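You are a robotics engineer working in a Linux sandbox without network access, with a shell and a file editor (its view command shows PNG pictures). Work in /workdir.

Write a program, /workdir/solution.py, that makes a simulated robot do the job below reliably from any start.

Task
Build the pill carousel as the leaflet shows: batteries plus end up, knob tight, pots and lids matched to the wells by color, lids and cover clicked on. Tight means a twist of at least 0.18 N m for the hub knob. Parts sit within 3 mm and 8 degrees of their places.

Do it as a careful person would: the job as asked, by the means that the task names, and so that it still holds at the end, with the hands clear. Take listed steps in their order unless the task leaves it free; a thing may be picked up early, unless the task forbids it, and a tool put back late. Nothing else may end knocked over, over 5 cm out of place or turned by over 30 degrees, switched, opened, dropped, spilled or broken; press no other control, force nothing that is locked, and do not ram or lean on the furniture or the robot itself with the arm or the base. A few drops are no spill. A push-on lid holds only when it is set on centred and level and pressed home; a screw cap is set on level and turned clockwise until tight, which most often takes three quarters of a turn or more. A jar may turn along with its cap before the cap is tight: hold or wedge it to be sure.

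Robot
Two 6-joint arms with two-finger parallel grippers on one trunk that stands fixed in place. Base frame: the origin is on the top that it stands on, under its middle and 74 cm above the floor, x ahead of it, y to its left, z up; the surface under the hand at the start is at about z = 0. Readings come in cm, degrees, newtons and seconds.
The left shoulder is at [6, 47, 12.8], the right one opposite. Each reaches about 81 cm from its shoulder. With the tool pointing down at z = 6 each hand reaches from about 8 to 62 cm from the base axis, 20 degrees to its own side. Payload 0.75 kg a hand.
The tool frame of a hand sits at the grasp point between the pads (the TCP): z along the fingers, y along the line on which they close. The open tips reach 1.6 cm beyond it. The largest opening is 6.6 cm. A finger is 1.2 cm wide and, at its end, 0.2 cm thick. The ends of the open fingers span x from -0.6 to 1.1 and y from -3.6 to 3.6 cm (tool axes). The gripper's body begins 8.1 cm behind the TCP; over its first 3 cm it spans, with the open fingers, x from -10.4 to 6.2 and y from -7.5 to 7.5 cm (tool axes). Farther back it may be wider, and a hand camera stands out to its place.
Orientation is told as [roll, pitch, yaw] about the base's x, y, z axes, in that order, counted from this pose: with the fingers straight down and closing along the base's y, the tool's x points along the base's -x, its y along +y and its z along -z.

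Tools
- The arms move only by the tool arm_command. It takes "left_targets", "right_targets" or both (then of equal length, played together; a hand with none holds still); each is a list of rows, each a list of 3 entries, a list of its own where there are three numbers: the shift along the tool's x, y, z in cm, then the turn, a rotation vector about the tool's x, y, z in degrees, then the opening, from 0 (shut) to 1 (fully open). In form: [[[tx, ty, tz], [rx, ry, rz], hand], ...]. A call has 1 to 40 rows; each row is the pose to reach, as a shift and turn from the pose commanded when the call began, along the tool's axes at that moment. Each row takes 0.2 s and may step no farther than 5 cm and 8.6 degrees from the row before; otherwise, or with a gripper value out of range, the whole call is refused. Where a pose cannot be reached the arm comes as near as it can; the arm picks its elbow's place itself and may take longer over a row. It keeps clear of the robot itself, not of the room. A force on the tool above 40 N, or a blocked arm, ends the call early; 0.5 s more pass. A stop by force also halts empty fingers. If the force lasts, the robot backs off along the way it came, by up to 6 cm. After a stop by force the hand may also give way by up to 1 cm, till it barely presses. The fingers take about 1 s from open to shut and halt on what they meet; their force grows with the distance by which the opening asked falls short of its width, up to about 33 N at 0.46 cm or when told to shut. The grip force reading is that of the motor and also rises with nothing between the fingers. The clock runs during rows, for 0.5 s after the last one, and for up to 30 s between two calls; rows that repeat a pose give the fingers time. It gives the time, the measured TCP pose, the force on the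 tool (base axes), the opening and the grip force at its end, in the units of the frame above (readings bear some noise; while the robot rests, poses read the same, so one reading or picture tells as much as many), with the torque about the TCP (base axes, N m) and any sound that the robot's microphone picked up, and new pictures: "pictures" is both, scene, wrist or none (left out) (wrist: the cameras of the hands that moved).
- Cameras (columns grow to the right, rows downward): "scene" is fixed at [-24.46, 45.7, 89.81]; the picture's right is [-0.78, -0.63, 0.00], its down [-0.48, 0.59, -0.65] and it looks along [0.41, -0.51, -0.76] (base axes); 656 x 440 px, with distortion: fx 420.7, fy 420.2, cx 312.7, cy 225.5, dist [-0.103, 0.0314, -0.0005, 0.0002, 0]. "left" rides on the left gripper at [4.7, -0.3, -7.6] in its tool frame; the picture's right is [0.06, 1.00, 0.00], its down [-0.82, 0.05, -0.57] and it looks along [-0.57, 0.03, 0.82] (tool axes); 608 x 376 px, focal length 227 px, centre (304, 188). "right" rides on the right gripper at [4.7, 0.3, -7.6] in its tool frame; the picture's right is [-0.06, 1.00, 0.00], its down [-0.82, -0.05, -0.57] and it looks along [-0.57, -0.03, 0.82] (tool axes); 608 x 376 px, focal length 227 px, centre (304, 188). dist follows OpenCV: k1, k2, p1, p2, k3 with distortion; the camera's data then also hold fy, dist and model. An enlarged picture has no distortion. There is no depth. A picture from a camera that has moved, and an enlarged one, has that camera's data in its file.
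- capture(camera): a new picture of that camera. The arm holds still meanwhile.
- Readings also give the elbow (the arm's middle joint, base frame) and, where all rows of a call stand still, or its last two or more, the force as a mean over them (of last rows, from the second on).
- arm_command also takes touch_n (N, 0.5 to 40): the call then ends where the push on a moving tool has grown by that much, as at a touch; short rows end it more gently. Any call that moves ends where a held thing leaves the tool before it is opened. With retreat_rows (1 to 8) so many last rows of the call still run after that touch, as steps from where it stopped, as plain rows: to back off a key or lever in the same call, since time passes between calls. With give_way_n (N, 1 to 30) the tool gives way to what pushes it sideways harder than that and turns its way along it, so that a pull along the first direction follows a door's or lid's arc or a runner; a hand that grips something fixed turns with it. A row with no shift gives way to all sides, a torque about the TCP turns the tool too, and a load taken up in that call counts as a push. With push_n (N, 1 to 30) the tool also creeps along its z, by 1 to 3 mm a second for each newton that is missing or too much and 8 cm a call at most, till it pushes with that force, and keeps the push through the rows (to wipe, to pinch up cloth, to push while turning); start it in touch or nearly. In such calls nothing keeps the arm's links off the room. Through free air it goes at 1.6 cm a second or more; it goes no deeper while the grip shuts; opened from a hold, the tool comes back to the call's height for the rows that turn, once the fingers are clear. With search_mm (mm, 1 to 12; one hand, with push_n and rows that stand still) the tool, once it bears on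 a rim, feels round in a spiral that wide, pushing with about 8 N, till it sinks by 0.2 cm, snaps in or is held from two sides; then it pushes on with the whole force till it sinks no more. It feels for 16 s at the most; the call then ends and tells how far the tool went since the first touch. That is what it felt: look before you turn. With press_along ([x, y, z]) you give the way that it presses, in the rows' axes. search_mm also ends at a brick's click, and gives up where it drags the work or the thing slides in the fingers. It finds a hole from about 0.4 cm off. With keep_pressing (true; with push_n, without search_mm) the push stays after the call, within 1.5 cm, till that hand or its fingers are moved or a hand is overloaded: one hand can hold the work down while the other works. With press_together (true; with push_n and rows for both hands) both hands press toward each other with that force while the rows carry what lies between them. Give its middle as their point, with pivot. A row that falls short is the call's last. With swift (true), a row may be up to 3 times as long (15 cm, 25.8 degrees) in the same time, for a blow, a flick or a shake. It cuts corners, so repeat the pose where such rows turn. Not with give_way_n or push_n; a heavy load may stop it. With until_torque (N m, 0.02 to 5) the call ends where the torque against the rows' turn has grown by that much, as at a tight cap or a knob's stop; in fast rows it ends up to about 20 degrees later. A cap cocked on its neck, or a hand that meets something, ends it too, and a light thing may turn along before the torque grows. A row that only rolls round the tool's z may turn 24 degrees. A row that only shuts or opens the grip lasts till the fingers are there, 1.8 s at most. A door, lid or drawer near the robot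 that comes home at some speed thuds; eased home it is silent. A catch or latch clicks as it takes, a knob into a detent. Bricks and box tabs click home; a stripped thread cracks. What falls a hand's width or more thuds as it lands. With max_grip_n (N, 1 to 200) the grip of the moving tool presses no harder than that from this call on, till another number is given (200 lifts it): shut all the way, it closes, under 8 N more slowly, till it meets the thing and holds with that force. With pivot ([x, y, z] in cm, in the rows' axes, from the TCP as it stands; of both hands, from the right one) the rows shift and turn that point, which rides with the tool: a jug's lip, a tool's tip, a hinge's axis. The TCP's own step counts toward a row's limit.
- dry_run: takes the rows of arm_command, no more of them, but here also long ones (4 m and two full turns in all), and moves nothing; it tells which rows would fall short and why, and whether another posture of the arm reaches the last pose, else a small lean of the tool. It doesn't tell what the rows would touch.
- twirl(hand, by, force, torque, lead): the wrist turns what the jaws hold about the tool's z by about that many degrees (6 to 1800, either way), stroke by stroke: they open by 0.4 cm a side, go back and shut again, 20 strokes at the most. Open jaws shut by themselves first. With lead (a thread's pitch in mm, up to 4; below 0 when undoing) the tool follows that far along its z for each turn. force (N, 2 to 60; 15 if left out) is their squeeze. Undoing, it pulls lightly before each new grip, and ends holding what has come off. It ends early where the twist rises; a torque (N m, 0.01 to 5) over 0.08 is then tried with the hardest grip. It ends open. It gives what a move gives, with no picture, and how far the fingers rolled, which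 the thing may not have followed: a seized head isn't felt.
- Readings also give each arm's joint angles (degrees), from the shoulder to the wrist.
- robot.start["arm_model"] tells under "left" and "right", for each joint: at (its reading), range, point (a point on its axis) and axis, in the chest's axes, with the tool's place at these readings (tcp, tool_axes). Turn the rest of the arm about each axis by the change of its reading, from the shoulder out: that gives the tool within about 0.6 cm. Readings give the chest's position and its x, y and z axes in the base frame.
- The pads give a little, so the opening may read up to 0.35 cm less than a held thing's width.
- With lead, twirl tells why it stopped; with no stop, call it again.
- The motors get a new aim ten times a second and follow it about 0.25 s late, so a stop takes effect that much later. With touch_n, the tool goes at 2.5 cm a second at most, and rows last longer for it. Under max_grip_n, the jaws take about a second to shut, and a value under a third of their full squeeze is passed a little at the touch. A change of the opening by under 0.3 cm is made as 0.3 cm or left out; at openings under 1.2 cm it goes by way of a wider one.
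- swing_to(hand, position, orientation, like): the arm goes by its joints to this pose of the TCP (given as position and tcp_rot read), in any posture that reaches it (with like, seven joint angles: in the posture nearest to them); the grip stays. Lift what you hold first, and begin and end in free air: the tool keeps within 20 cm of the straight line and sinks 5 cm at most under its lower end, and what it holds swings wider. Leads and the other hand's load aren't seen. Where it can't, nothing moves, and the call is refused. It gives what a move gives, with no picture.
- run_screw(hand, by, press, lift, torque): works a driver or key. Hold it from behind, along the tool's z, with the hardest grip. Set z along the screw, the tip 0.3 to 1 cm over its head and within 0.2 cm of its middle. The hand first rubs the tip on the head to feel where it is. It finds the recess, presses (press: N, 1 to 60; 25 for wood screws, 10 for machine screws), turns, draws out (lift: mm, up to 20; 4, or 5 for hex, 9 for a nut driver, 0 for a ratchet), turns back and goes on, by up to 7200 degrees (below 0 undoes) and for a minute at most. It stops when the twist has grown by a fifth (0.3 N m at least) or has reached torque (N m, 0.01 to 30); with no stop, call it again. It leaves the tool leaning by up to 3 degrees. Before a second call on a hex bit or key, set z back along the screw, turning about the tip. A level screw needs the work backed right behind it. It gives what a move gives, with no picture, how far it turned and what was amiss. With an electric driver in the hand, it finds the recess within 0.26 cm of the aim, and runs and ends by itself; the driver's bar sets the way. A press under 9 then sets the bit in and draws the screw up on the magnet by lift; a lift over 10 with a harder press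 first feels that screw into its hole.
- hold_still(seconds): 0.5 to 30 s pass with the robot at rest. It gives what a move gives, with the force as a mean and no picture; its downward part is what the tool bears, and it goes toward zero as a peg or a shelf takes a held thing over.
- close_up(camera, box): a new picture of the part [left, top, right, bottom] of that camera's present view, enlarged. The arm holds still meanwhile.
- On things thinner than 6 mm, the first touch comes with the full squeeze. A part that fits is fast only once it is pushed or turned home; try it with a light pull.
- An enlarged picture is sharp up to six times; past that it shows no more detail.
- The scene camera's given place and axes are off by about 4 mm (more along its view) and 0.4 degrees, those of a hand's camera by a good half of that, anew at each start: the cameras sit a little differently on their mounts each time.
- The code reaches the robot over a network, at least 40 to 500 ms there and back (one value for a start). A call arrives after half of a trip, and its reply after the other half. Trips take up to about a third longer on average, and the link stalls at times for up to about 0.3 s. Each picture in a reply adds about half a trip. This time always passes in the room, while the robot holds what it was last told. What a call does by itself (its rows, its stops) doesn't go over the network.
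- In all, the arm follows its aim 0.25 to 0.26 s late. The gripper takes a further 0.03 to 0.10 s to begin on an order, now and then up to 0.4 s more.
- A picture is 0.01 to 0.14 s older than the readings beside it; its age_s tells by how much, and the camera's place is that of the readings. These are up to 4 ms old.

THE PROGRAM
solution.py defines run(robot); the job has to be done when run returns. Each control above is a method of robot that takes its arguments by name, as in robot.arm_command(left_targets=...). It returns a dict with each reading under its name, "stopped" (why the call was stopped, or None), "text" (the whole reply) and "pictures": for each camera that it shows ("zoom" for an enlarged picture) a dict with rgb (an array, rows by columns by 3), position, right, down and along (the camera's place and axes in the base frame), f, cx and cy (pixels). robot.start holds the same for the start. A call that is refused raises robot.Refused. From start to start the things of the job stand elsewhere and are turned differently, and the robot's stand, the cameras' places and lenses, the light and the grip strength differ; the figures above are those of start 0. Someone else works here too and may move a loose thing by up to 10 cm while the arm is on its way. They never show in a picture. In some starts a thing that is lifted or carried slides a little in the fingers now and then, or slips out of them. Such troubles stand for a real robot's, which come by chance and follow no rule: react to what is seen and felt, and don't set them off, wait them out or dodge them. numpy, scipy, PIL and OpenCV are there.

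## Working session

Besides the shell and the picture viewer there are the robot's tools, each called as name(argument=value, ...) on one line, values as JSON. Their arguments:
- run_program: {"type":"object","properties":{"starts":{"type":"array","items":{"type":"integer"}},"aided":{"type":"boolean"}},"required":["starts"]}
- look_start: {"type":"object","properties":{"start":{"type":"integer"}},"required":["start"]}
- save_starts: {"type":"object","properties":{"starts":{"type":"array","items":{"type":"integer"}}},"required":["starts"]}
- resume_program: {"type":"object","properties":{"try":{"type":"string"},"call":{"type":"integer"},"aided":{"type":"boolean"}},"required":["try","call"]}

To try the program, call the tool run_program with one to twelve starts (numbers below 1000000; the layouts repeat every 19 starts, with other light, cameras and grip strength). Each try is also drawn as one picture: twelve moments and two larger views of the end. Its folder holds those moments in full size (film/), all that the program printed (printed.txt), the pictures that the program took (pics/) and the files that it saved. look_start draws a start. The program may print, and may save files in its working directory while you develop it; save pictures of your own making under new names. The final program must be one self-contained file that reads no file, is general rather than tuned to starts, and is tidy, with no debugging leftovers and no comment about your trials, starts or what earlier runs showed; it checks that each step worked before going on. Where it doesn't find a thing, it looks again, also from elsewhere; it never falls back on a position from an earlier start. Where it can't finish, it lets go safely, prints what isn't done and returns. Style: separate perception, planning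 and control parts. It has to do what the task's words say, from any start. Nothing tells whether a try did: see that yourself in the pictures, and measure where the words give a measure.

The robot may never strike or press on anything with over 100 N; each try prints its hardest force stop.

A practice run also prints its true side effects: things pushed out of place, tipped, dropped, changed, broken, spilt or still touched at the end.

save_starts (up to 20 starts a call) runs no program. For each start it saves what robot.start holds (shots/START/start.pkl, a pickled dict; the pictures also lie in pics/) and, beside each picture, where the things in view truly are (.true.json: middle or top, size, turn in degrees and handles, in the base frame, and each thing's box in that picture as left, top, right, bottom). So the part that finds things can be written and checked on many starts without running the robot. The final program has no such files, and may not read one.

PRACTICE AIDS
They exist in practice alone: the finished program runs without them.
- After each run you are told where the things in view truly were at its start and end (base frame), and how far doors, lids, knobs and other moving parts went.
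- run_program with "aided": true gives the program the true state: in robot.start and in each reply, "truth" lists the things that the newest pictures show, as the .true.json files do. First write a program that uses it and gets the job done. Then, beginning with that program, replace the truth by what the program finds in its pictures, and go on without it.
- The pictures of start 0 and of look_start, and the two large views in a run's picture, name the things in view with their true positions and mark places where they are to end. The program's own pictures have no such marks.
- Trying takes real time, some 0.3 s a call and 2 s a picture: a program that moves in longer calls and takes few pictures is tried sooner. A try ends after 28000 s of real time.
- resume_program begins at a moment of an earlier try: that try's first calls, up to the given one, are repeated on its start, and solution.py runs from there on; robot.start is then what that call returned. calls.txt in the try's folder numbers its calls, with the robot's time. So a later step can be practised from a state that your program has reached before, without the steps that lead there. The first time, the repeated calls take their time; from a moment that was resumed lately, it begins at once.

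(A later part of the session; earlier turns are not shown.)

```bash
cd /workdir; cat src/a_geometry.py src/b_robot.py src/c_parts.py
```

```text
import contextlib
import itertools
import math
import re
from dataclasses import dataclass

import cv2
import numpy as np
from scipy.optimize import linear_sum_assignment
from scipy.spatial import ConvexHull
from scipy.spatial.transform import Rotation

# ======================================================================================
# Geometry. Lengths are in cm, angles in degrees, poses are 4 x 4 matrices.
# ======================================================================================

UP = np.array([0.0, 0.0, 1.0])
UPRIGHT = np.eye(4)
TOOL_DOWN = np.diag([-1.0, 1.0, -1.0])


def pose(rotation=None, position=None):
    matrix = np.eye(4)
    if rotation is not None:
        matrix[:3, :3] = rotation
    if position is not None:
        matrix[:3, 3] = position
    return matrix


def inverse(frame):
    return pose(frame[:3, :3].T, -frame[:3, :3].T @ frame[:3, 3])


def carry(frame, points):
    return np.asarray(points, float) @ frame[:3, :3].T + frame[:3, 3]


def turn(vector):
    return Rotation.from_rotvec(vector, degrees=True).as_matrix()


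def turn_vector(rotation):
    return Rotation.from_matrix(rotation).as_rotvec(degrees=True)


def turn_between(a, b):
    """The smallest rotation that takes direction a to direction b."""
    axis = np.cross(a, b)
    size = np.linalg.norm(axis)
    if size < 1e-9:
        return np.eye(3) if a @ b > 0 else turn([180, 0, 0])
    return turn(axis / size * math.degrees(math.atan2(size, a @ b)))


def standing(x, y, z=0.0, yaw=0.0):
    return pose(turn([0, 0, yaw]), [x, y, z])


def shifted(frame, shift):
    return pose(frame[:3, :3], frame[:3, 3] + shift)


def spun(frame, angle):
    """A pose turned about the upright through its origin."""
    return pose(turn([0, 0, angle]) @ frame[:3, :3], frame[:3, 3])


def heading(vector):
    return math.degrees(math.atan2(vector[1], vector[0]))


def is_lying(frame):
    return abs(frame[2, 2]) < 0.7


def yaw_of(frame):
    return heading(frame[:3, 2 if is_lying(frame) else 0])


def tilt_of(frame):
    return angle_between(frame[:3, 2], UP)


def angle_between(a, b):
    return math.degrees(math.atan2(np.linalg.norm(np.cross(a, b)), np.dot(a, b)))


def wrap(angle, period=360.0):
    return (angle + period / 2) % period - period / 2


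def unit(vector):
    return vector / np.linalg.norm(vector, axis=-1, keepdims=True)


def distance(a, b):
    """How far apart two poses are, seen from above."""
    return float(np.linalg.norm(a[:2, 3] - b[:2, 3]))


def angle_apart(a, b):
    return float(np.linalg.norm(turn_vector(b[:3, :3] @ a[:3, :3].T)))


def between(a, b, share):
    return pose(turn(share * turn_vector(b[:3, :3] @ a[:3, :3].T)) @ a[:3, :3], a[:3, 3] + share * (b[:3, 3] - a[:3, 3]))


def steps_between(a, b, stride, swing=8.0):
    """Poses in a straight line after a, up to and with b, no more than `stride` cm and `swing` degrees apart."""
    count = max(1, math.ceil(max(np.linalg.norm(b[:3, 3] - a[:3, 3]) / stride, angle_apart(a, b) / swing)))
    return [between(a, b, k / count) for k in range(1, count + 1)]


class Shape:
    """A part as upright tubes and convex blocks, with the edges that show in a picture."""

    def __init__(self):
        self.rings, self.walls, self.lines, self.tubes, self.hulls = [], [], [], [], []

    def ring(self, radius, z, at=(0, 0)):
        self.rings.append((*at, radius, z))
        return self

    def wall(self, radius, low, high, at=(0, 0)):
        self.walls.append((*at, radius, low, high))
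        return self

    def line(self, a, b):
        self.lines.append((np.array(a, float), np.array(b, float)))
        return self

    def solid_tube(self, inner, outer, low, high, at=(0, 0)):
        self.tubes.append((*at, inner, outer, low, high))
        return self

    def solid_hull(self, corners):
        self.hulls.append(np.unique(ConvexHull(corners).equations.round(6), axis=0))
        return self

    def solid_box(self, low, high):
        return self.solid_hull(list(itertools.product(*zip(low, high))))

    def tube(self, inner, outer, low, high, at=(0, 0)):
        self.solid_tube(inner, outer, low, high, at).wall(outer, low, high, at)
        self.ring(outer, low, at).ring(outer, high, at)
        return self.ring(inner, high, at) if inner else self

    def box(self, low, high):
        corners = list(itertools.product(*zip(low, high)))
        for a, b in itertools.combinations(corners, 2):
            if sum(i != j for i, j in zip(a, b)) == 1:
                self.line(a, b)
        return self.solid_box(low, high)

    def edges(self, eye, step):
        """Points along the edges, about a step apart, and the edges' directions there."""
        points, directions = [], []
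        for x, y, radius, z in self.rings:
            a = np.linspace(0, 2 * np.pi, max(12, int(2 * np.pi * radius / step)), endpoint=False)
            points.append(np.c_[x + radius * np.cos(a), y + radius * np.sin(a), np.full(len(a), z)])
            directions.append(np.c_[-np.sin(a), np.cos(a), np.zeros(len(a))])
        lines = list(self.lines)
        for x, y, radius, low, high in self.walls:
            away = math.hypot(eye[0] - x, eye[1] - y)
            for side in (-1, 1) if away > 1.3 * radius else ():
                a = math.atan2(eye[1] - y, eye[0] - x) + side * math.acos(radius / away)
                foot = np.array([x + radius * math.cos(a), y + radius * math.sin(a), 0])
                lines.append((foot + low * UP, foot + high * UP))
        for a, b in lines:
            count = max(1, int(np.linalg.norm(b - a) / step))
            points.append(a + np.outer((np.arange(count) + 0.5) / count, b - a))
            directions.append(np.tile(unit(b - a), (count, 1)))
        return np.vstack(points), np.vstack(directions)

    def hides(self, points, eye, margin=-0.02):
        """Which points the solids, grown by the margin, hide from the eye."""
        rays = eye - points
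        rays[np.abs(rays) < 1e-9] = 1e-9
        hidden = np.zeros(len(points), bool)
        for x, y, inner, outer, low, high in self.tubes:
            ends = (np.array([[low - margin], [high + margin]]) - points[:, 2]) / rays[:, 2]
            first, last = np.clip(ends.min(0), 0, 1), np.clip(ends.max(0), 0, 1)
            start, way = points[:, :2] - (x, y), rays[:, :2]
            nearest = np.clip(-(start * way).sum(1) / (way * way).sum(1), first, last)
            away = [np.linalg.norm(start + way * t[:, None], axis=1) for t in (nearest, first, last)]
            hidden |= (last > first) & (away[0] < outer + margin) & (np.maximum(away[1], away[2]) > inner - margin)
        for planes in self.hulls:
            slope = rays @ planes[:, :3].T + 1e-12
            crossing = (margin - points @ planes[:, :3].T - planes[:, 3]) / slope
            hidden |= np.where(slope > 0, crossing, 1).min(1, initial=1) > np.where(slope < 0, crossing, 0).max(1, initial=0)
        return hidden

    def distances(self, points):
        """How far the points are from the solids; below zero inside them."""
        nearest = np.full(len(points), np.inf)
        for x, y, inner, outer, low, high in self.tubes:
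            away = np.hypot(points[:, 0] - x, points[:, 1] - y)
            across = np.maximum(away - outer, inner - away) if inner else away - outer
            along = np.maximum(points[:, 2] - high, low - points[:, 2])
            outside = np.hypot(np.maximum(across, 0), np.maximum(along, 0))
            nearest = np.minimum(nearest, outside + np.minimum(np.maximum(across, along), 0))
        for planes in self.hulls:
            nearest = np.minimum(nearest, (points @ planes[:, :3].T + planes[:, 3]).max(1))
        return nearest


# ======================================================================================
# The robot's build.
# ======================================================================================

SIDES = {'left': 1, 'right': -1}
UPPER_ARM, FOREARM, HAND = np.array([6.0, 0.0, 30.0]), 30.0, 19.97
JOINT_RANGE = np.array([[-175, 175], [-104, 70], [2, 171], [-175, 175], [-105, 126], [-175, 175]], float)
WIDEST, TIP = 6.6, 1.7
MOUNTS = {'left': pose(turn([-28.07, -26.45, 83.65]), [4.70, -0.28, -7.555]),
          'right': pose(turn([-26.88, -28.53, 90.22]), [4.70, 0.28, -7.555])}


def shoulder(hand):
    return np.array([6.0, 47.0 * SIDES[hand], 12.8])


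def spin(axis, angle):
    c, s = math.cos(math.radians(angle)), math.sin(math.radians(angle))
    i, j = (axis + 1) % 3, (axis + 2) % 3
    matrix = np.eye(3)
    matrix[i, i], matrix[i, j], matrix[j, i], matrix[j, j] = c, -s, s, c
    return matrix


def arm_links(hand, joints):
    """The elbow, the wrist and the tool's pose at these six joint angles."""
    side = SIDES[hand]
    axes = spin(2, -side * joints[0]) @ spin(1, joints[1])
    elbow = shoulder(hand) + axes @ UPPER_ARM
    axes = axes @ spin(1, joints[2] - 90)
    wrist = elbow + FOREARM * axes[:, 0]
    axes = axes @ spin(0, -side * joints[3]) @ spin(1, joints[4]) @ spin(0, -side * joints[5])
    return elbow, wrist, pose(axes @ spin(1, 90), wrist + HAND * axes[:, 0])


def tool_at(hand, joints):
    return arm_links(hand, joints)[2]


def stretch(hand, tool):
    """How far the wrist is from the shoulder."""
    return float(np.linalg.norm(tool[:3, 3] - HAND * tool[:3, 2] - shoulder(hand)))


def joints_for(hand, tool):
    """The joint angles, elbow up, that bring the tool to this pose or as near as the arm's length allows."""
    side, upper = SIDES[hand], np.linalg.norm(UPPER_ARM)
    wrist = tool[:3, 3] - HAND * tool[:3, 2] - shoulder(hand)
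    out, span = math.hypot(wrist[0], wrist[1]), np.linalg.norm(wrist)
    rise = math.atan2(out, wrist[2]) - math.acos(np.clip((upper ** 2 + span ** 2 - FOREARM ** 2) / (2 * upper * span), -1, 1))
    drop = math.degrees(math.atan2(upper * math.cos(rise) - wrist[2], out - upper * math.sin(rise)))
    lift = math.degrees(rise - math.atan2(UPPER_ARM[0], UPPER_ARM[2]))
    m = (spin(2, heading(wrist)) @ spin(1, drop)).T @ tool[:3, :3] @ spin(1, -90)
    roll, pitch, twist = np.degrees([math.atan2(m[1, 0], -m[2, 0]), math.acos(np.clip(m[0, 0], -1, 1)),
                                     math.atan2(m[0, 1], m[0, 2])])
    return np.array([-side * heading(wrist), lift, drop + 90 - lift, -side * roll, pitch, -side * twist])


def gravity_load(hand, joints):
    """Roughly, the share of the arm's weight that twists each joint."""
    elbow, wrist, tool = arm_links(hand, joints)
    out = np.array([math.cos(math.radians(joints[0])), -SIDES[hand] * math.sin(math.radians(joints[0])), 0])
    upper, fore, grip = (elbow - shoulder(hand)) @ out, (wrist - elbow) @ out, (tool[:3, 3] - wrist) @ out
    return np.array([0, 2.1 * upper + 1.2 * fore + 0.4 * grip, 1.2 * fore + 0.4 * grip, 0, 0.4 * grip, 0]) / 30


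def pointing(yaw, lean=0.0):
    """The tool's axes with the fingers leaning away from the camera's side."""
    return spin(2, yaw) @ spin(1, -lean) @ TOOL_DOWN


def lowest_tip(tool):
    """The point of the shut fingers, in the tool's axes, that touches a level top first."""
    return np.array([0.3 - 0.55 * np.clip(tool[2, 0] / 0.09, -1, 1), 0, TIP - 0.05])


def fingers_shape(gap):
    """The two fingers and their slides, a little generous, in the tool's axes."""
    wedge = np.array([[0.9, 0, 1.95], [-0.2, 0, 1.95], [0.9, 0.3, 1.95], [-0.2, 0.3, 1.95], [1.9, 0.3, -3], [1.9, 2.6, -3],
                      [-3.7, 0.7, -5.1], [-3.7, 2.6, -5.1], [0, 0.7, -6], [1.9, 2.6, -6]])
    slide = np.array([[x, y, z] for x, z in [(1.8, -2.9), (2.9, -3.6), (3.4, -5), (3, -6.2), (-3.7, -6.2), (-3.7, -5.1)]
                      for y in (0.7, 4.4)])
    shape = Shape()
    for side, corners in itertools.product((-1, 1), (wedge, slide)):
        shape.solid_hull((corners + [0, gap / 2, 0]) * [1, side, 1])
    return shape


def hand_points(gap):
    """Points on the hand's surface in the tool's axes, and how much room each one needs."""
    points = []
    for back in (0, 0.4, 0.8, 1.3, 1.9, 2.6, 3.4, 4.4):
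        for x in np.linspace(-0.4 - 0.5 * back, 0.9 + 0.2 * back, 5):
            points += [(x, gap / 2 + y, TIP - back) for y in (0, 0.22 + 0.45 * back)]
    points += [(x, gap / 2 + y, z) for x, z in ((-3.7, -5.1), (-1, -3.6), (1.8, -2.9), (3.2, -4), (3.2, -7), (-3.7, -7))
               for y in (0.5, 1.8, 3.1)]
    points += [(x, -y, z) for x, y, z in points]
    rail = itertools.product((-2.6, 0, 2.6), np.linspace(-7.5, 7.5, 9), (-7.7, -10.2))
    camera = itertools.product((4.5, 6.3), (-1.2, 1.2), (-7.2, -9.5))
    bracket = [(x, y, z) for x, z in ((-4.5, -8.7), (-7, -11), (-9, -10.2), (-10.8, -9.6), (-12.2, -12), (-8.5, -14.2))
               for y in (-2.6, 0, 2.6)]
    wrist = [(*(4.5 * spin(2, angle)[:2, 0]), z) for angle in range(0, 360, 45) for z in (-13.5, -18, -22)]
    points += [*rail, *camera, *bracket, *wrist]
    points = np.array(points)
    return points, np.clip(0.1 + 0.07 * (TIP - points[:, 2]), 0.1, 0.9)


def fixtures_shape():
    """The robot's mast and the feet of its arms."""
    shape = Shape().solid_tube(0, 5.4, 0, 4.5).solid_tube(0, 3.8, 0, 11).solid_tube(0, 5.3, 0, 60, (-4, 0))
    for hand in SIDES:
        shape.solid_tube(0, 10.2, 0, 1.2, shoulder(hand)[:2]).solid_tube(0, 6.8, 0, 16, shoulder(hand)[:2])
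    return shape


FIXTURES = fixtures_shape()
KEEP_OUT = Shape().solid_tube(0, 11.05, 0, 8.55, shoulder('left')[:2]).solid_tube(0, 11.05, 0, 8.55, shoulder('right')[:2])


# ======================================================================================
# The parts. Each has its origin in the middle of its underside; the base has it under the pin.
# ======================================================================================

COLOURS = ('red', 'orange', 'yellow', 'green', 'blue', 'purple', 'pink')
WELLS = {colour: 6.4 * spin(2, -90 - k * 360 / 7)[:2, 0] for k, colour in enumerate(COLOURS)}
CELL_HOLES = ((13.72, -1.9), (13.72, 1.9))
DECK, HOLDER_TOP, PIN_TOP, WELL_FLOOR, WELL_RIM = 2.2, 4.39, 7.0, 0.35, 1.6


def circle(radius, z, at=(0, 0), count=24):
    a = np.linspace(0, 2 * np.pi, count, endpoint=False)
    return np.c_[at[0] + radius * np.cos(a), at[1] + radius * np.sin(a), np.full(count, z)]


def base_shape():
    shape = Shape().solid_tube(0, 10.29, 0, DECK).ring(10.3, 1.79).ring(10.3, DECK).ring(10.3, 0)
    shape.solid_box([8, -5, 0], [16.7, 5, DECK]).solid_box([-4.4, -13.5, 0], [4.4, -8, DECK])
    shape.box([11.73, -4, DECK], [15.72, 4, HOLDER_TOP])
    shape.solid_tube(0, 0.39, DECK, PIN_TOP).wall(0.39, DECK, 6.0).ring(0.39, DECK)
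    for hole in CELL_HOLES:
        shape.ring(1.367, HOLDER_TOP, hole)
    for y in (-12.9, -10.92):
        shape.line([-3.6, y, DECK], [0.2, y, DECK])
    for x in (-3.92, 0.5):
        shape.line([x, -12.6, DECK], [x, -11.2, DECK])
    return shape


def wheel_shape():
    shape = Shape().solid_tube(0.95, 9.8, 0, WELL_FLOOR).ring(9.8, WELL_FLOOR).tube(0.95, 1.58, WELL_FLOOR, 3.6)
    for well in WELLS.values():
        shape.tube(2.03, 2.25, WELL_FLOOR, WELL_RIM, well).ring(2.03, WELL_FLOOR, well)
    return shape


def capped(radius, shoulder_z, top_radius, height, hem=0.0):
    """A drum whose flat top is a little narrower than its wall."""
    shape = Shape().solid_tube(0, radius, 0, shoulder_z).solid_tube(0, top_radius, 0, height)
    return shape.wall(radius, hem, shoulder_z).ring(radius, hem).ring(top_radius, height)


def leaflet_shape():
    """The folded card, with the origin in the middle of its front foot and x pointing behind it."""
    face = [(0, -21, 0), (0, 21, 0), (15, 21, 26), (15, -21, 26)]
    shape = Shape().solid_hull(face + [(19, -21, 0), (19, 21, 0)])
    for a, b in zip(face, face[1:] + face[:1]):
        shape.line(a, b)
    return shape


@dataclass(eq=False, repr=False)
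class Kind:
    name: str
    shape: Shape
    radius: float
    height: float
    skin: np.ndarray
    period: float = 0.0
    width: float = 0.0
    bite: float = 0.0
    tilt_doubt: float = 0.8
    size_doubt: float = 0.008
    least_merit: float = 0.55
    topples: bool = False

    @property
    def lying(self):
        return pose(turn([0, 90, 0]), [-self.height / 2, 0, self.radius])

    @property
    def attitudes(self):
        return (UPRIGHT, self.lying) if self.topples else (UPRIGHT,)


BASE = Kind('base', base_shape(), 10.3, PIN_TOP, circle(7, DECK), period=360, tilt_doubt=0.3, size_doubt=0.003,
            least_merit=0.5)
WHEEL = Kind('wheel', wheel_shape(), 9.8, 3.6, circle(3.2, WELL_FLOOR), period=360 / 7, width=3.16, bite=1.8,
             tilt_doubt=0.3, size_doubt=0.002, least_merit=0.5)
COVER = Kind('cover', Shape().box([-2.355, -4.36, 0], [2.355, 4.36, 4.47]), 5.0, 4.47, circle(1.8, 4.47), period=180,
             width=4.71, bite=2.0)
BATTERY = Kind('battery', capped(1.3, 4.7, 1.22, 4.83, 0.12).ring(1.3, 3.3).ring(0.34, 4.97), 1.3, 5.0,
               np.r_[circle(0.8, 4.84), circle(1.3, 4.0)], width=2.6, bite=2.0, least_merit=0.52, topples=True)
BUSHING = Kind('bushing', Shape().tube(0.54, 0.9, 0, 3.8), 0.9, 3.8, np.r_[circle(0.72, 3.8), circle(0.9, 2.5)],
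               width=1.8, bite=1.8, least_merit=0.5, topples=True)
KNOB = Kind('knob', capped(1.71, 1.32, 1.62, 1.66), 1.72, 1.9, circle(1.2, 1.8), width=3.42, bite=1.5)
POT = Kind('pot', Shape().solid_tube(1.58, 1.87, 0, 3.38).solid_tube(0, 1.8, 0, 0.3).wall(1.87, 0.5, 3.38).ring(1.87, 3.38)
           .ring(1.58, 3.38).ring(1.82, 0), 1.9, 3.38, np.r_[circle(1.73, 3.38), circle(1.87, 2.5), circle(1.58, 2.7)],
           width=3.75, bite=1.6, topples=True)
LID = Kind('lid', capped(2.22, 0.95, 2.09, 1.25).ring(2.22, 0.82), 2.25, 1.25, np.r_[circle(1.85, 1.25), circle(2.22, 0.5)],
           width=4.42, bite=0.95)
LEAFLET = Kind('leaflet', leaflet_shape(), 28.0, 26.0, np.array([[15 * s, y, 26 * s] for s in (0.2, 0.5, 0.8) for y in range(-18, 19, 4)]),
               period=360, least_merit=0.4)


@dataclass(eq=False, repr=False)
class Part:
    """`state` is one of lost, loose, held and fitted; `attitude` is the pose on the carrier apart from x, y and yaw."""
    kind: Kind
    colour: str = ''
    state: str = 'lost'
    carrier: 'Part' = None
    attitude: np.ndarray = None

    def __str__(self):
        return f'{self.colour} {self.kind.name}'.strip()

    @property
    def stack(self):
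        """This part and all those that carry it."""
        return [self, *self.carrier.stack] if self.carrier else [self]


@dataclass
class Seat:
    """Where a part belongs on its carrier.

    The part passes over everything at the height `clear` above it and has to be in line within `tolerance` at `mouth`.
    The `marks` are the parts by which the camera finds the seat.
    """
    carrier: Part
    offset: np.ndarray
    clear: float
    mouth: float
    tolerance: float
    marks: tuple
```

```bash
cd /workdir; cat src/e_belief.py src/f_sight.py
```

```text
# ======================================================================================
# Perception: one Kalman filter for the arms' errors, the cameras' mounts and the parts' places.
# ======================================================================================

GATE = 7.0


class Belief:
    """An arm's state is its joints' offsets and sag and its camera's turn and shift; a part's is x, y, yaw."""

    ARM_DOUBT = [1.0, 1.0, 1.0, 2.5, 2.5, 4.0] + [0, 0.3, 0.3, 0, 0.8, 0] + [0.2] * 3 + [0.17] * 3
    SCENE_DOUBT = [0.35] * 3 + [0.5] * 3

    def __init__(self):
        self.mean, self.spread, self.slots = np.zeros(0), np.zeros((0, 0)), {}
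        for hand in SIDES:
            self.reset(hand, np.zeros(len(self.ARM_DOUBT)), self.ARM_DOUBT)
        self.reset('scene', np.zeros(6), self.SCENE_DOUBT)

    def reset(self, key, mean, doubt):
        if key not in self.slots:
            self.slots[key] = np.arange(len(mean)) + len(self.mean)
            self.mean, self.spread = np.pad(self.mean, (0, len(mean))), np.pad(self.spread, (0, len(mean)))
        slot = self.slots[key]
        self.mean[slot] = mean
        self.spread[slot] = self.spread[:, slot] = 0
        self.loosen(key, doubt)

    def loosen(self, key, doubt):
        self.spread[self.slots[key], self.slots[key]] += np.square(doubt)

    def state(self, key):
        return self.mean[self.slots[key]]

    def joint_error(self, hand, joints):
        state = self.state(hand)
        return state[:6] + state[6:12] * gravity_load(hand, joints)

    def true_tool(self, hand, read):
        joints = joints_for(hand, read)
        return tool_at(hand, joints + self.joint_error(hand, joints)) @ inverse(tool_at(hand, joints)) @ read

    def read_joints(self, hand, tool):
        joints = joints_for(hand, tool)
        return joints - self.joint_error(hand, joints)

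    def mount(self, hand):
        state = self.state(hand)
        return pose(turn(state[12:15]) @ MOUNTS[hand][:3, :3], MOUNTS[hand][:3, 3] + state[15:])

    def camera(self, source, read_camera):
        if source in SIDES:
            return self.true_tool(source, read_camera @ inverse(MOUNTS[source])) @ self.mount(source)
        state = self.state(source)
        return pose(turn(state[:3]) @ read_camera[:3, :3], read_camera[:3, 3] + state[3:])

    def place(self, part, frame, doubt=1.0, carrier=None):
        """Start afresh on a part that rests at this pose; from now on it moves with its carrier, if it has one."""
        frame = inverse(self.pose_of(carrier)) @ frame if carrier else frame
        part.carrier, part.attitude = carrier, inverse(standing(*frame[:2, 3], 0, yaw_of(frame))) @ frame
        self.reset(part, [*frame[:2, 3], yaw_of(frame)], [doubt, doubt, 10 * doubt])

    def pose_of(self, part):
        x, y, yaw = self.state(part)
        return (self.pose_of(part.carrier) if part.carrier else UPRIGHT) @ standing(x, y, 0, yaw) @ part.attitude

    def unsettle(self, part, shift):
        """Allow that a part's stack has shifted by about so much, and that its members have moved within their play."""
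        for member in part.stack:
            self.loosen(member, [0.03, 0.03, 0.8] if member.carrier else [shift, shift, 0.15 + shift])

    def update(self, keys, expect, fit, noise):
        """Take in a fitted pose unless it is too surprising; returns by how many deviations it was."""
        def miss():
            expected = expect()
            return np.r_[turn_vector(fit.pose[:3, :3] @ expected[:3, :3].T), fit.pose[:3, 3] - expected[:3, 3]]

        residual, jacobian = miss(), np.zeros((6, len(self.mean)))
        for index in np.concatenate([self.slots[key] for key in keys]):
            self.mean[index] += 1e-3
            jacobian[:, index] = (residual - miss()) / 1e-3
            self.mean[index] -= 1e-3
        noise = noise + 4 * np.linalg.inv(fit.information + 1e-5 * np.eye(6))
        weight = np.linalg.inv(jacobian @ self.spread @ jacobian.T + noise)
        surprise = math.sqrt(residual @ weight @ residual)
        if surprise < GATE:
            gain = self.spread @ jacobian.T @ weight / max(1.0, surprise / 4) ** 2
            self.mean += gain @ residual
            self.spread -= gain @ jacobian @ self.spread
            self.spread = (self.spread + self.spread.T) / 2
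        return surprise

    def see(self, view, part, fit):
        """Take in a resting part's fit in a view; returns how surprising it was."""
        sight = fit.pose[:3, 3] - view.eye
        noise = np.diag([part.kind.tilt_doubt ** 2] * 3 + [0.02 ** 2] * 3)
        noise[3:, 3:] += np.outer(sight, sight) * part.kind.size_doubt ** 2
        assumed = view.camera
        return self.update((view.source, *part.stack), lambda: assumed @ inverse(
            self.camera(view.source, view.read_camera)) @ self.pose_of(part), fit, noise)


# ======================================================================================
# Perception: finding the parts, telling their colours and keeping track of them.
# ======================================================================================

HUES = {'red': (1, 5), 'orange': (22, 5), 'yellow': (45, 6), 'green': (124, 22), 'blue': (222, 10), 'purple': (272, 15),
        'pink': (335, 9)}


def colour_cost(seen, colour):
    hue, spread = HUES[colour]
    return 2.0 if seen is None else min(abs(wrap(seen[0] - hue)) / spread, 4.0)


def discord(part, tints):
    """How much more these tints speak for another colour than for the part's."""
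    tints = [seen for seen in tints if seen is not None]
    if not part.colour or not tints:
        return 0.0
    costs = {colour: np.mean([colour_cost(seen, colour) for seen in tints]) for colour in COLOURS}
    return costs[part.colour] - min(costs.values())


def looks_like(kind, seen):
    """Whether a tint could be that of this kind of part."""
    if seen is None:
        return False
    hue, saturation, brightness = seen
    if kind in (POT, LID):
        return saturation > 0.15 and min(colour_cost(seen, colour) for colour in COLOURS) < 3
    if kind is BUSHING:
        return 20 < hue < 60 and saturation > 0.52
    if kind in (BASE, KNOB):
        return brightness < 0.6 and saturation * brightness < 0.17
    return saturation < 0.35 and (kind is BATTERY or brightness > 0.25)


def is_home(kind, offset):
    """Whether a part with this pose relative to its seat counts as being in it, or as ready to be clicked on."""
    if kind in (COVER, LID):
        return np.linalg.norm(offset[:2, 3]) < 0.45 and abs(offset[2, 3]) < 1.0 and tilt_of(offset) < 14
    turned = kind is WHEEL and abs(yaw_of(offset)) > 5
    return np.linalg.norm(offset[:2, 3]) < 0.28 and abs(offset[2, 3]) < 0.4 and tilt_of(offset) < 6 and not turned


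@dataclass
class Hold:
    """A part between a hand's fingers, with its pose in the axes of that hand's camera as it was gripped and as last seen."""
    hand: str
    part: Part
    gripped: np.ndarray
    seen: np.ndarray


class World:
    """The parts and what is known of their places."""

    def __init__(self):
        self.belief, self.hold = Belief(), None
        self.leaflet, self.base, self.wheel, self.cover, self.bushing, self.knob = (
            Part(kind) for kind in (LEAFLET, BASE, WHEEL, COVER, BUSHING, KNOB))
        self.batteries = [Part(BATTERY), Part(BATTERY)]
        self.pots, self.lids = ({colour: Part(kind, colour) for colour in COLOURS} for kind in (POT, LID))
        self.parts = [self.leaflet, self.base, self.wheel, *self.pots.values(), *self.lids.values(), self.cover,
                      *self.batteries, self.knob, self.bushing]

    def pose_of(self, part):
        return self.belief.pose_of(part)

    def seat_pose(self, seat):
        return self.pose_of(seat.carrier) @ seat.offset

    def take_hold(self, hand, part, held):
        self.belief.place(part, self.pose_of(part))
        seen = inverse(self.belief.mount(hand)) @ held
        part.state, self.hold = 'held', Hold(hand, part, seen, seen)

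    def held_pose(self):
        """The held part's pose in the tool's axes."""
        return self.belief.mount(self.hold.hand) @ self.hold.seen

    def is_holding(self, hand):
        return self.hold is not None and self.hold.hand == hand

    def lost(self, kind=None):
        return [part for part in self.parts if part.state == 'lost' and kind in (None, part.kind)]

    def solids(self, near, within, but=()):
        """The (shape, pose) pairs of the resting parts around a point."""
        resting = [(part, self.pose_of(part)) for part in self.parts
                   if part not in but and all(member.state in ('loose', 'fitted') for member in part.stack)]
        return [(part.kind.shape, frame) for part, frame in resting
                if np.linalg.norm(frame[:2, 3] - near[:2]) < within + part.kind.radius + 7 * (part.kind is BASE)]

    def room_at(self, points, but=()):
        """How far points just above the table are from the known things."""
        points = np.c_[points[:, :2], np.full(len(points), 0.2)]
        room = FIXTURES.distances(points)
        for shape, frame in self.solids(points.mean(0), np.ptp(points, axis=0).max() + 12, but):
            room = np.minimum(room, shape.distances(carry(inverse(frame), points)))
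        return room


class Eyes:
    """Takes pictures and feeds what they show to the world."""

    def __init__(self, link, world):
        self.link, self.world, self.belief = link, world, world.belief
        self.lenses = {source: View(picture) for source, picture in link.robot.start['pictures'].items()}

    def take(self, source, box=None):
        lens = self.lenses[source]
        box = box or [0, 0, lens.width, lens.height]
        picture = self.link.call('close_up', camera=source, box=[float(value) for value in box])['pictures']['zoom']
        return self.correct(View(picture, source, self.link.readings.get(f'{source}_finger_gap')))

    def correct(self, view):
        """Bring a view's camera, and the fingers and their load before it, up to date with the belief."""
        view.camera = self.belief.camera(view.source, view.read_camera)
        if view.source in SIDES:
            view.blockers = [(fingers_shape(view.gap), self.tool_of(view))]
        if self.world.is_holding(view.source):
            view.blockers.append((self.world.hold.part.kind.shape, view.camera @ self.world.hold.seen))
        return view

    def tool_of(self, view):
        return view.camera @ inverse(self.belief.mount(view.source))

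    def aim_at(self, source, points, tool=None):
        """An enlarged picture that holds these points; a hand's camera needs its tool's pose."""
        lens = self.lenses[source]
        if source in SIDES:
            lens.camera = tool @ self.belief.mount(source)
        size = np.array([lens.width, lens.height], float)
        pixels = np.clip(lens.project(points), 0, size)
        extent = size * np.clip((np.ptp(pixels, axis=0) / size).max(), 0.25, 1)
        corner = np.clip((pixels.min(0) + pixels.max(0) - extent) / 2, 0, size - extent)
        return self.take(source, [*corner, *(corner + extent)])

    def around(self, part, frame):
        return self.world.solids(frame[:3, 3], part.kind.radius + 5, [part])

    def observe(self, view, part, radius, slack=RESTING, yaws=(0,)):
        """Look for a resting part near its believed place and take in what shows; tells whether it is there."""
        frame = self.world.pose_of(part)
        others = self.around(part, frame)
        fit = match(self.correct(view), part.kind.shape, [spun(frame, yaw) for yaw in yaws], radius, slack, others)
        likely = fit.support > 0.42 and fit.count > 25 and discord(part, [skin_tint(view, part.kind, fit.pose, others)]) < 1.5
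        surprise = self.belief.see(view, part, fit) if likely else math.inf
        note('   observe', part, view.source, 'sup', fit.support, fit.count, 'miss', fit.pose[:3, 3] - frame[:3, 3], turn_vector(fit.pose[:3, :3] @ frame[:3, :3].T), 'sur', surprise, 'now', self.belief.state(part), 'tint', skin_tint(view, part.kind, fit.pose, others))  #dev
        return surprise < GATE

    def missing(self, view, parts):
        """Those of the resting parts that ought to show plainly in a view and don't."""
        for part in parts:
            frame = self.world.pose_of(part)
            others = self.around(part, frame)
            if part.kind.radius > 15 * view.pixel_size(frame[:3, 3]) and share_in_sight(view, part.kind.shape, frame, others) > 0.8:
                fit = match(view, part.kind.shape, [frame], 1.0, RESTING, others)
                note('   audit', part, fit.support, fit.count)  #dev
                if fit.support < 0.35:
                    yield part

    def candidates(self, view, kind, attitude):
        """Fits of this kind of part on the free table, each with its merit."""
        small = min(kind.radius, 2.4)
        for frame, scale in comb(view, kind, attitude, lambda points: self.world.room_at(points) > small - 0.8,
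                                 len(self.world.lost(kind)) + 2):
            others = self.world.solids(frame[:3, 3], kind.radius + 5)
            fit = polish(view, kind.shape, frame, scale, (2, 2, 6, 1, 1, 0.6), others)
            fit.tint = skin_tint(view, kind, fit.pose, others)
            merit = fit.support * min(1.0, 0.3 + share_in_sight(view, kind.shape, fit.pose, others)) if fit.count else 0
            if merit > 0.35: note('   cand', kind.name, view.source, 'merit', merit, fit.support, fit.count, fit.pose[:3, 3], yaw_of(fit.pose), fit.tint, looks_like(kind, fit.tint))  #dev
            if merit > kind.least_merit and looks_like(kind, fit.tint):
                yield merit, view, fit, frame

    def find(self, kind, views, attitude=UPRIGHT):
        """Give the lost parts of a kind the places of the best candidates in these views."""
        lost, chosen, sure = self.world.lost(kind), [], 0
        for view in views:
            if sure < len(lost):
                chosen = sorted(chosen + list(self.candidates(self.correct(view), kind, attitude)), key=lambda found: -found[0])
                chosen = [found for k, found in enumerate(chosen)
                          if all(distance(found[3], other[3]) > 1.6 * max(kind.radius, 2) for other in chosen[:k])]
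                sure = sum(found[0] > kind.least_merit + 0.15 for found in chosen)
        costs = np.zeros((len(chosen), len(lost)))
        for row, (merit, _, fit, _) in enumerate(chosen):
            others = self.world.solids(fit.pose[:3, 3], 8)
            tints = [fit.tint, *(skin_tint(self.correct(view), kind, fit.pose, others) for view in views)]
            costs[row] = [discord(part, tints) - 2 * merit for part in lost]
        for row, column in zip(*linear_sum_assignment(np.minimum(costs, 0))):
            if costs[row, column] < 0:
                self.adopt(lost[column], *chosen[row][1:])

    def adopt(self, part, view, fit, frame):
        """Begin to track a part from a fit and the resting pose that goes with it."""
        if part.kind is WHEEL:
            fit.pose = self.match_wells(view, fit.pose)
        if part.kind is BATTERY and is_lying(frame):
            fit.pose, frame = self.match_ends(view, fit.pose, frame)
        if part.kind.period or is_lying(frame):
            frame = spun(frame, yaw_of(fit.pose) - yaw_of(frame))
        self.belief.place(part, frame, max(2.0, part.kind.radius / 5))
        part.state = 'loose'
        self.belief.see(view, part, fit)
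        note('found', part, self.belief.state(part), 'sup', fit.support, fit.tint)  #dev

    def match_wells(self, view, frame):
        """The wheel's pose, turned by whole wells so that their colours agree."""
        rims = [carry(frame, circle(2.14, WELL_RIM, WELLS[colour])) for colour in COLOURS]
        seen = [tint(view, rim[view.shows(rim)]) for rim in rims]
        shift = min(range(7), key=lambda k: sum(min(colour_cost(seen[(i + k) % 7], colour), 4) for i, colour in enumerate(COLOURS)))
        return frame @ standing(0, 0, 0, -shift * 360 / 7)

    @staticmethod
    def match_ends(view, *frames):
        """These poses of a lying battery, turned end for end if its green end shows where the silver one should."""
        ends = [carry(frames[0], [[0, 0, z] for z in np.linspace(low, low + 1, 8)]) for low in (0.5, 3.5)]
        redness = [np.median(view.sample(view.lab, view.project(end + 0.8 * UP))[:, 1]) for end in ends]
        note('   ends', redness)  #dev
        flip = pose(turn([180, 0, 0]), [0, 0, BATTERY.height]) if redness[0] > redness[1] else UPRIGHT
        return [frame @ flip for frame in frames]

    def calibrate(self, part, views):
        """Learn the errors of the arms and cameras from every view that shows enough of a large part."""
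        for view in views:
            frame = self.world.pose_of(part)
            if share_in_sight(self.correct(view), part.kind.shape, frame) > 0.35:
                self.observe(view, part, 3.0, VAGUE, (-4, 0, 4))

    def measure_hold(self, view, margin):
        """Take in how the held part sits between the fingers; tells whether it shows there."""
        hold, tool = self.world.hold, self.tool_of(self.correct(view))
        view.blockers.pop()
        frame, pads = view.camera @ hold.gripped, carry(tool, [0, 0, TIP - 0.5])
        strays = [pose(None, pads - drop * UP) @ pose(turn(swing * tool[:3, 1])) @ shifted(frame, -pads)
                  for swing in (-30, -20, -10, 0, 10, 20, 30) for drop in (0, 0.8)]
        fit, firm = verify(view, hold.part.kind.shape, frame, self.around(hold.part, frame), strays, margin)
        note('   in hand', hold.part, 'sup', fit.support, fit.count, 'firm' if firm else 'SLID', 'pos', (inverse(tool) @ fit.pose)[:3, 3], 'moved', tool[:3, :3].T @ (fit.pose[:3, 3] - frame[:3, 3]), tool[:3, :3].T @ turn_vector(fit.pose[:3, :3] @ frame[:3, :3].T), 'tint', skin_tint(view, hold.part.kind, fit.pose))  #dev
        if fit.support < 0.36:
            return False
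        hold.seen = inverse(view.camera) @ fit.pose
        if not firm or np.linalg.norm(fit.pose[:3, 3] - frame[:3, 3]) > 0.35:
            hold.gripped = hold.seen
        return True

    def measure_seated(self, view, part):
        """The pose of a part that has just been let go, or None if it doesn't show where it was left."""
        frame = self.world.pose_of(part)
        strays = [shifted(frame, lift * UP) for lift in (0, 0.7, 1.4, 2.1)]
        fit, firm = verify(self.correct(view), part.kind.shape, frame, self.around(part, frame), strays)
        note('   seated', part, 'sup', fit.support, fit.count, firm, fit.pose[:3, 3] - frame[:3, 3], tilt_of(fit.pose))  #dev
        if fit.support < 0.42:
            return None
        if firm and self.belief.see(view, part, fit) < GATE:
            return self.world.pose_of(part)
        return fit.pose
```

```bash
cd /workdir; cat src/g_plan.py
```

```text
# ======================================================================================
# Planning: which hand takes a part, how it is turned, and which way it goes.
# ======================================================================================

PRECISE_STRETCH, FULL_STRETCH = 58.6, 59.8
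LEANS, ODD_LEANS, STEEP_LEANS = (0, 10, 20, 28, -10), (36, -20, -30), (36, 45, 53, 60, -30, -38)
RELAY_COST = 3.0
PLAY = (0.9, 0.6, 0.35)


@dataclass(frozen=True)
class Way:
    """How a part is held: by which hand, at what lean, and how far beside and above the usual place."""
    hand: str
    lean: float = 0.0
    beside: float = 0.0
    above: float = 0.0

    @property
    def cost(self):
        return abs(self.lean) / 10 + (self.lean < 0) + abs(self.beside) / 3 + 2 * self.above


@dataclass
class Grasp:
    """One end of a move: the tool's pose, and how far each finger stands off the part while open."""
    cost: float = math.inf
    tool: np.ndarray = None
    play: float = 0.0


@dataclass
class Move:
    """`stop` is a resting pose on the way to the seat, or None if the move ends there."""
    hand: str = ''
    take: Grasp = None
    leave: Grasp = None
    stop: np.ndarray = None
    cost: float = math.inf


def bearing(hand, frame):
    return heading(frame[:3, 3] - shoulder(hand))


def tool_yaw(tool):
    return heading(tool[:3, 1]) - 90


def lean_of(tool):
    return math.degrees(math.atan2(-tool[2, 0], -tool[2, 2]))


def twist_of(hand, tool):
    return wrap(tool_yaw(tool) - bearing(hand, tool))


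def around(hand, radius, angle, z, lean=0.0):
    """A tool pose that points away from the shoulder; positive angles are on the arm's outer side."""
    angle *= SIDES[hand]
    return pose(pointing(angle, lean), [*(shoulder(hand)[:2] + radius * spin(2, angle)[:2, 0]), z])


def within_reach(hand, tool):
    wrist = tool[:3, 3] - HAND * tool[:3, 2] - shoulder(hand)
    excess = math.hypot(*wrist[:2]) - math.sqrt(max(FULL_STRETCH ** 2 - wrist[2] ** 2, 0))
    return shifted(tool, -max(excess, 0) * unit(wrist * [1, 1, 0]))


def grip_pose(kind, point, yaw, way):
    """The tool's pose with the fingertips' pads at this point."""
    axes = pointing(yaw, way.lean)
    pads = [0 if kind is KNOB else 0.2, 0, TIP - 0.15 - 0.5 * math.sin(math.radians(abs(way.lean)))]
    return pose(axes, point + spin(2, yaw) @ [way.beside, 0, way.above] - axes @ pads)


def grip_point(kind, frame):
    if is_lying(frame):
        return carry(frame, [0, 0, 0.62 * kind.height]) + max(1.15 - kind.radius, 0) * UP
    return carry(frame, [0, 0, kind.height - kind.bite + 0.15])


def cheapest(options):
    return min(options, key=lambda option: option.cost)


def outline(kind):
    """Points on a part's outside."""
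    if kind is COVER:
        return np.array(list(itertools.product((-2.36, 0, 2.36), np.linspace(-4.36, 4.36, 5), (0, 4.47))))
    top = WELL_RIM if kind is WHEEL else kind.height
    return np.r_[circle(kind.radius, 0, count=int(8 + 4 * kind.radius)), circle(kind.radius, top, count=12), [[0, 0, 0]]]


class Planner:
    """`failed` holds the grasps that have been tried in vain since the last one that worked."""

    def __init__(self, world):
        self.world, self.failed = world, []

    def obstacles(self, near, within, but=()):
        return [(FIXTURES, UPRIGHT), *self.world.solids(near, within, but)]

    @staticmethod
    def room(points, obstacles):
        """How far each point is from the table and the obstacles."""
        room = points[:, 2].copy()
        for shape, frame in obstacles:
            room = np.minimum(room, shape.distances(carry(inverse(frame), points)))
        return room

    def grasp_at(self, hand, kind, tool, obstacles):
        """What it costs to bring the hand down to this pose and to open or shut it there."""
        raised = shifted(tool, 3 * UP)
        joints = joints_for(hand, tool)
        if stretch(hand, raised) > PRECISE_STRETCH or (np.abs(joints - JOINT_RANGE.mean(1)) > np.ptp(JOINT_RANGE, axis=1) / 2 - 8).any():
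            return Grasp()
        cramp = max(18 - np.linalg.norm((tool[:3, 3] - HAND * tool[:3, 2] - shoulder(hand))[:2]), 0)
        strain = max(stretch(hand, raised) - 54, 0) ** 2 / 20 + cramp ** 2 / 20 + abs(twist_of(hand, tool)) / 150
        strain += 6 * sum(distance(tool, other) < 1 and angle_apart(tool, other) < 12 for other in self.failed)
        best = Grasp()
        for play in PLAY:
            points, needs = hand_points(min(kind.width + 2 * play, WIDEST))
            low = carry(tool, points)
            spare = self.room(np.r_[low, low + 6 * UP], obstacles) - np.tile(needs, 2)
            spare[:len(low)] += (low[:, 2] < 0.6) * 0.3
            berth = self.berth(hand, tool, points)
            cost = strain + PLAY[0] - play + 4 * max(0.5 - spare.min(), 0) + 4 * max(1.2 - berth, 0)
            if spare.min() > 0 and berth > -0.7 and cost < best.cost:
                best = Grasp(cost, tool, play)
            if (spare.min() > 0.5 and berth > 1.2) or spare.min() < -0.8:
                break
        return best

    def berth(self, hand, tool, points):
        """How far these points of a hand stay from the space about the arm's foot that the robot refuses to enter."""
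        if distance(tool, pose(None, shoulder(hand))) > 28:
            return math.inf
        return KEEP_OUT.distances(carry(tool_at(hand, self.world.belief.read_joints(hand, tool)), points)).min()

    def grasps(self, part, frame, way):
        """The grasps of a part at this pose, by their yaw relative to it."""
        obstacles = self.obstacles(frame[:3, 3], 16, [part])
        yaws = (0, 180) if is_lying(frame) else (90, 270) if part.kind is COVER else range(0, 360, 15)
        point = grip_point(part.kind, frame)
        return [self.grasp_at(way.hand, part.kind, grip_pose(part.kind, point, yaw_of(frame) + yaw, way), obstacles) for yaw in yaws]

    def release(self, hand, part, held, goal):
        """The cheapest way to leave a part, held as it is, at its goal."""
        obstacles = self.obstacles(goal[:3, 3], 16, [part])
        step = 360 if part.kind is WHEEL or is_lying(goal) else part.kind.period or 15
        return cheapest(self.grasp_at(hand, part.kind, spun(goal, yaw) @ inverse(held), obstacles) for yaw in np.arange(0, 360, step))

    @staticmethod
    def pair(kind, way, takes, leaves):
        """The cheapest move from these grasps at its two ends; the wheel must be held the same way at both."""
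        pairs = zip(takes, leaves) if kind is WHEEL else [(cheapest(takes), cheapest(leaves))]
        return cheapest(Move(way.hand, take, leave, None, take.cost + leave.cost + way.cost) for take, leave in pairs)

    def aside(self, hand, part, held, attitude, take=Grasp(0.0)):
        """The cheapest move that leaves a part, held so, on the free table; if it lies, then with its foot outward."""
        best = Move()
        for spot in self.free_spots(part, hand, count=12):
            rest = (spun(spot, 90) if is_lying(attitude) else spot) @ attitude
            leave = self.release(hand, part, held, rest)
            best = cheapest([best, Move(hand, take, leave, rest, take.cost + leave.cost + RELAY_COST * is_lying(rest))])
            if leave.cost < 1:
                break
        return best

    def onward(self, hand, part, held, goal, regrip):
        """The move for a part that is in the hand already: to its goal if that can be, else to where it can be gripped anew."""
        askew = part.kind is KNOB and (angle_between(held[:3, 2], -UP) > 4 or abs(held[0, 3]) > 0.5)
        leave = Grasp() if regrip or askew else self.release(hand, part, held, goal)
        if leave.cost < math.inf and angle_between(leave.tool[:3, 2], -UP) < 35 and lean_of(leave.tool) > -15:
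            return Move(hand, Grasp(0.0), leave, None, leave.cost)
        return cheapest(self.aside(hand, part, held, attitude) for attitude in part.kind.attitudes)

    def righting(self, part):
        """The next move that gets a lying part on its foot; it may first have to be laid where the hand has room to lean."""
        start = self.world.pose_of(part)
        for attitude, leans in ((UPRIGHT, STEEP_LEANS), (part.kind.lying, {*LEANS, *ODD_LEANS, *STEEP_LEANS})):
            takes = sorted(((take.cost, hand, take) for hand in SIDES for lean in leans
                            for take in self.grasps(part, start, Way(hand, lean)) if take.cost < math.inf), key=lambda option: option[0])
            best = cheapest([Move(), *(self.aside(hand, part, inverse(take.tool) @ start, attitude, take) for _, hand, take in takes[:6])])
            if best.cost < math.inf:
                break
        return best

    def move(self, part, goal):
        """The next move that brings a part toward its goal, by way of a free spot if that is better."""
        kind, start = part.kind, self.world.pose_of(part)
        if is_lying(start):
            return self.righting(part)
        direct = [Way(hand, lean) for hand in SIDES for lean in ((0,) if kind is KNOB else LEANS)]
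        makeshift = itertools.product(SIDES, LEANS + ODD_LEANS, *(((0, -2.8, 2.8), (0, 0.9)) if kind is COVER else ()))
        takes = {way: self.grasps(part, start, way) for way in itertools.starmap(Way, makeshift)}
        leaves = {way: self.grasps(part, goal, way) for way in direct}
        best = cheapest(self.pair(kind, way, takes[way], leaves[way]) for way in direct)
        first, second = (min(ends, key=lambda way: cheapest(ends[way]).cost + way.cost) for ends in (takes, leaves))
        least = cheapest(takes[first]).cost + first.cost + cheapest(leaves[second]).cost + second.cost
        for spot in self.free_spots(part, first.hand, second.hand) if least + RELAY_COST < best.cost else ():
            move = self.pair(kind, first, takes[first], self.grasps(part, spot, first))
            onward = self.pair(kind, second, self.grasps(part, spot, second), leaves[second])
            if move.cost + onward.cost + RELAY_COST < best.cost:
                best = Move(move.hand, move.take, move.leave, spot, move.cost + onward.cost + RELAY_COST)
        return best

    def handle(self, lids):
        """The hand, its pose and the lid by which the wheel is turned most easily."""
        options = []
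        for hand, lid, lean in itertools.product(SIDES, lids, LEANS):
            frame = self.world.pose_of(lid)
            tool = pose(pointing(bearing(hand, frame), lean))
            tool = shifted(tool, carry(frame, [0, 0, LID.height]) - carry(tool, lowest_tip(tool)))
            if self.room(carry(tool, hand_points(0)[0]), self.obstacles(frame[:3, 3], 16, lid.stack)).min() > 0.2:
                options.append((max(stretch(hand, tool) - 50, 0) + abs(lean) / 5, hand, tool, lid))
        return min(options, key=lambda option: option[0])[1:]

    def free_spots(self, part, *hands, count=6):
        """Resting poses on the free table that these hands reach with ease, the best first."""
        grid = np.array([(x, y, 0) for x in np.arange(6, 50, 1.5) for y in np.arange(-45, 46, 1.5)])
        room = self.world.room_at(grid, [part]) - part.kind.radius
        spans = np.array([np.linalg.norm(grid[:, :2] - shoulder(hand)[:2], axis=1) for hand in hands])
        high = self.room(grid + 9 * UP, self.obstacles(grid.mean(0), 70, [part]))
        merit = (np.minimum(room, 4) + 0.3 * np.minimum(high, 8) - 0.5 * np.maximum(spans - 49, 0).sum(0) - 0.3 * np.maximum(22 - spans, 0).sum(0)
                 - 0.02 * np.linalg.norm(grid - self.world.pose_of(part)[:3, 3], axis=1))
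        spots = []
        for k in np.argsort(-merit):
            if room[k] > 1.2 and len(spots) < count and all(np.linalg.norm(grid[k] - spot[:3, 3]) > 4 for spot in spots):
                spots.append(standing(*grid[k], 0.5 * (bearing(hands[0], pose(None, grid[k])) + bearing(hands[-1], pose(None, grid[k]))) + 90))
        return spots

    @staticmethod
    def viewpoints(middle):
        """Hands and their poses for looking at a place from two sides, and then at the table around it, the nearest first."""
        grid = sorted((np.array(place, float) for place in itertools.product((10, 26, 42, 58), range(-63, 64, 18))),
                      key=lambda place: np.linalg.norm(place - middle))
        for place, twist in [(middle, 0), (middle, 70), (middle, -70)] + [(place, 0) for place in grid]:
            hand = 'left' if place[1] > 0 else 'right'
            away = place - shoulder(hand)[:2]
            if np.linalg.norm(away) > 8:
                yaw, reach = heading(away) + twist, np.linalg.norm(away)
                axes = pointing(yaw, np.clip(1.5 * (reach - 50), 0, 18) * (twist == 0))
                spot = shoulder(hand)[:2] + unit(away) * np.clip(reach - 4 * (twist == 0), 17, 48)
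                yield hand, pose(axes, [*spot, 17])

    def route(self, hand, start, goal, gap, load=None):
        """Tool poses from start to goal that keep the hand, and the points of its load, clear of everything."""
        points, needs = hand_points(gap)
        if load is not None:
            points, needs = np.r_[points, load], np.r_[needs, np.full(len(load), 0.1)]
        obstacles = [(KEEP_OUT, UPRIGHT), *self.obstacles((start[:3, 3] + goal[:3, 3]) / 2, distance(start, goal) / 2 + 30)]
        best = (-math.inf, None)
        for lift, bow in itertools.product((0, 2, 4, 6, 8, 11, 14, 18, 22), (0, None, 0.25, -0.25)):
            path = self.arch(hand, start, goal, min(start[2, 3], goal[2, 3]) + lift, bow)
            spare = (self.room(np.vstack([carry(tool, points) for tool in path]), obstacles).reshape(len(path), -1) - needs).min(1)
            gone = np.r_[0, np.cumsum(np.linalg.norm(np.diff([tool[:3, 3] for tool in path], axis=0), axis=1))]
            wanted = np.minimum(1.6, np.minimum(spare[0] + 0.15 * gone, spare[-1] + 0.15 * (gone[-1] - gone)))
            cramped = max(0, 15 - min(distance(tool, pose(None, shoulder(hand))) for tool in path[len(path) // 3:-len(path) // 3]))
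            merit = (spare - wanted).min() - 0.1 * cramped
            if merit > best[0] + 0.05:
                best = (merit, path)
            if merit > -0.1:
                break
        if best[0] < -0.1: note('   tight route', best[0])  #dev
        return best[1]

    @staticmethod
    def arch(hand, start, goal, height, bow):
        """A path that rises to a height, crosses and comes down; it bulges by `bow` times its length, or curves about the shoulder."""
        ends, foot = np.array([start[:3, 3], goal[:3, 3]]), shoulder(hand) * [1, 1, 0]
        radii = np.linalg.norm(ends[:, :2] - foot[:2], axis=1)
        bearings, twists = [bearing(hand, tool) for tool in (start, goal)], [twist_of(hand, tool) for tool in (start, goal)]
        leans = [turn_vector(spin(2, -tool_yaw(tool)) @ tool[:3, :3] @ TOOL_DOWN) for tool in (start, goal)]
        span = max(distance(start, goal), abs(twists[1] - twists[0]) / 5, np.linalg.norm(leans[1] - leans[0]) / 4, 1.0)
        path = []
        for t in np.linspace(0, 1, int(span / 1.5) + 2):
            straight = ends[0] + t * (ends[1] - ends[0])
            curved = foot + np.interp(t, (0, 1), radii) * spin(2, np.interp(t, (0, 1), bearings))[:, 0]
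            place = curved if bow is None else straight + bow * math.sin(math.pi * t) * np.cross(UP, ends[1] - ends[0])
            yaw = heading(place - foot) + np.interp(t, (0, 1), twists)
            axes = spin(2, yaw) @ turn(leans[0] + t * (leans[1] - leans[0])) @ TOOL_DOWN
            path.append(pose(axes, [*place[:2], max(height, min(ends[:, 2]) if height > min(ends[:, 2]) else straight[2])]))
        for k, tool in enumerate(path):
            along = span * k / (len(path) - 1)
            tool[2, 3] = max(tool[2, 3], start[2, 3] - 0.7 * along, goal[2, 3] - 0.7 * (span - along))
        path = [start, *steps_between(start, path[0], 1.5), *path[1:], *steps_between(path[-1], goal, 1.5)]
        return [start, *(within_reach(hand, tool) for tool in path[1:-1]), goal]
```

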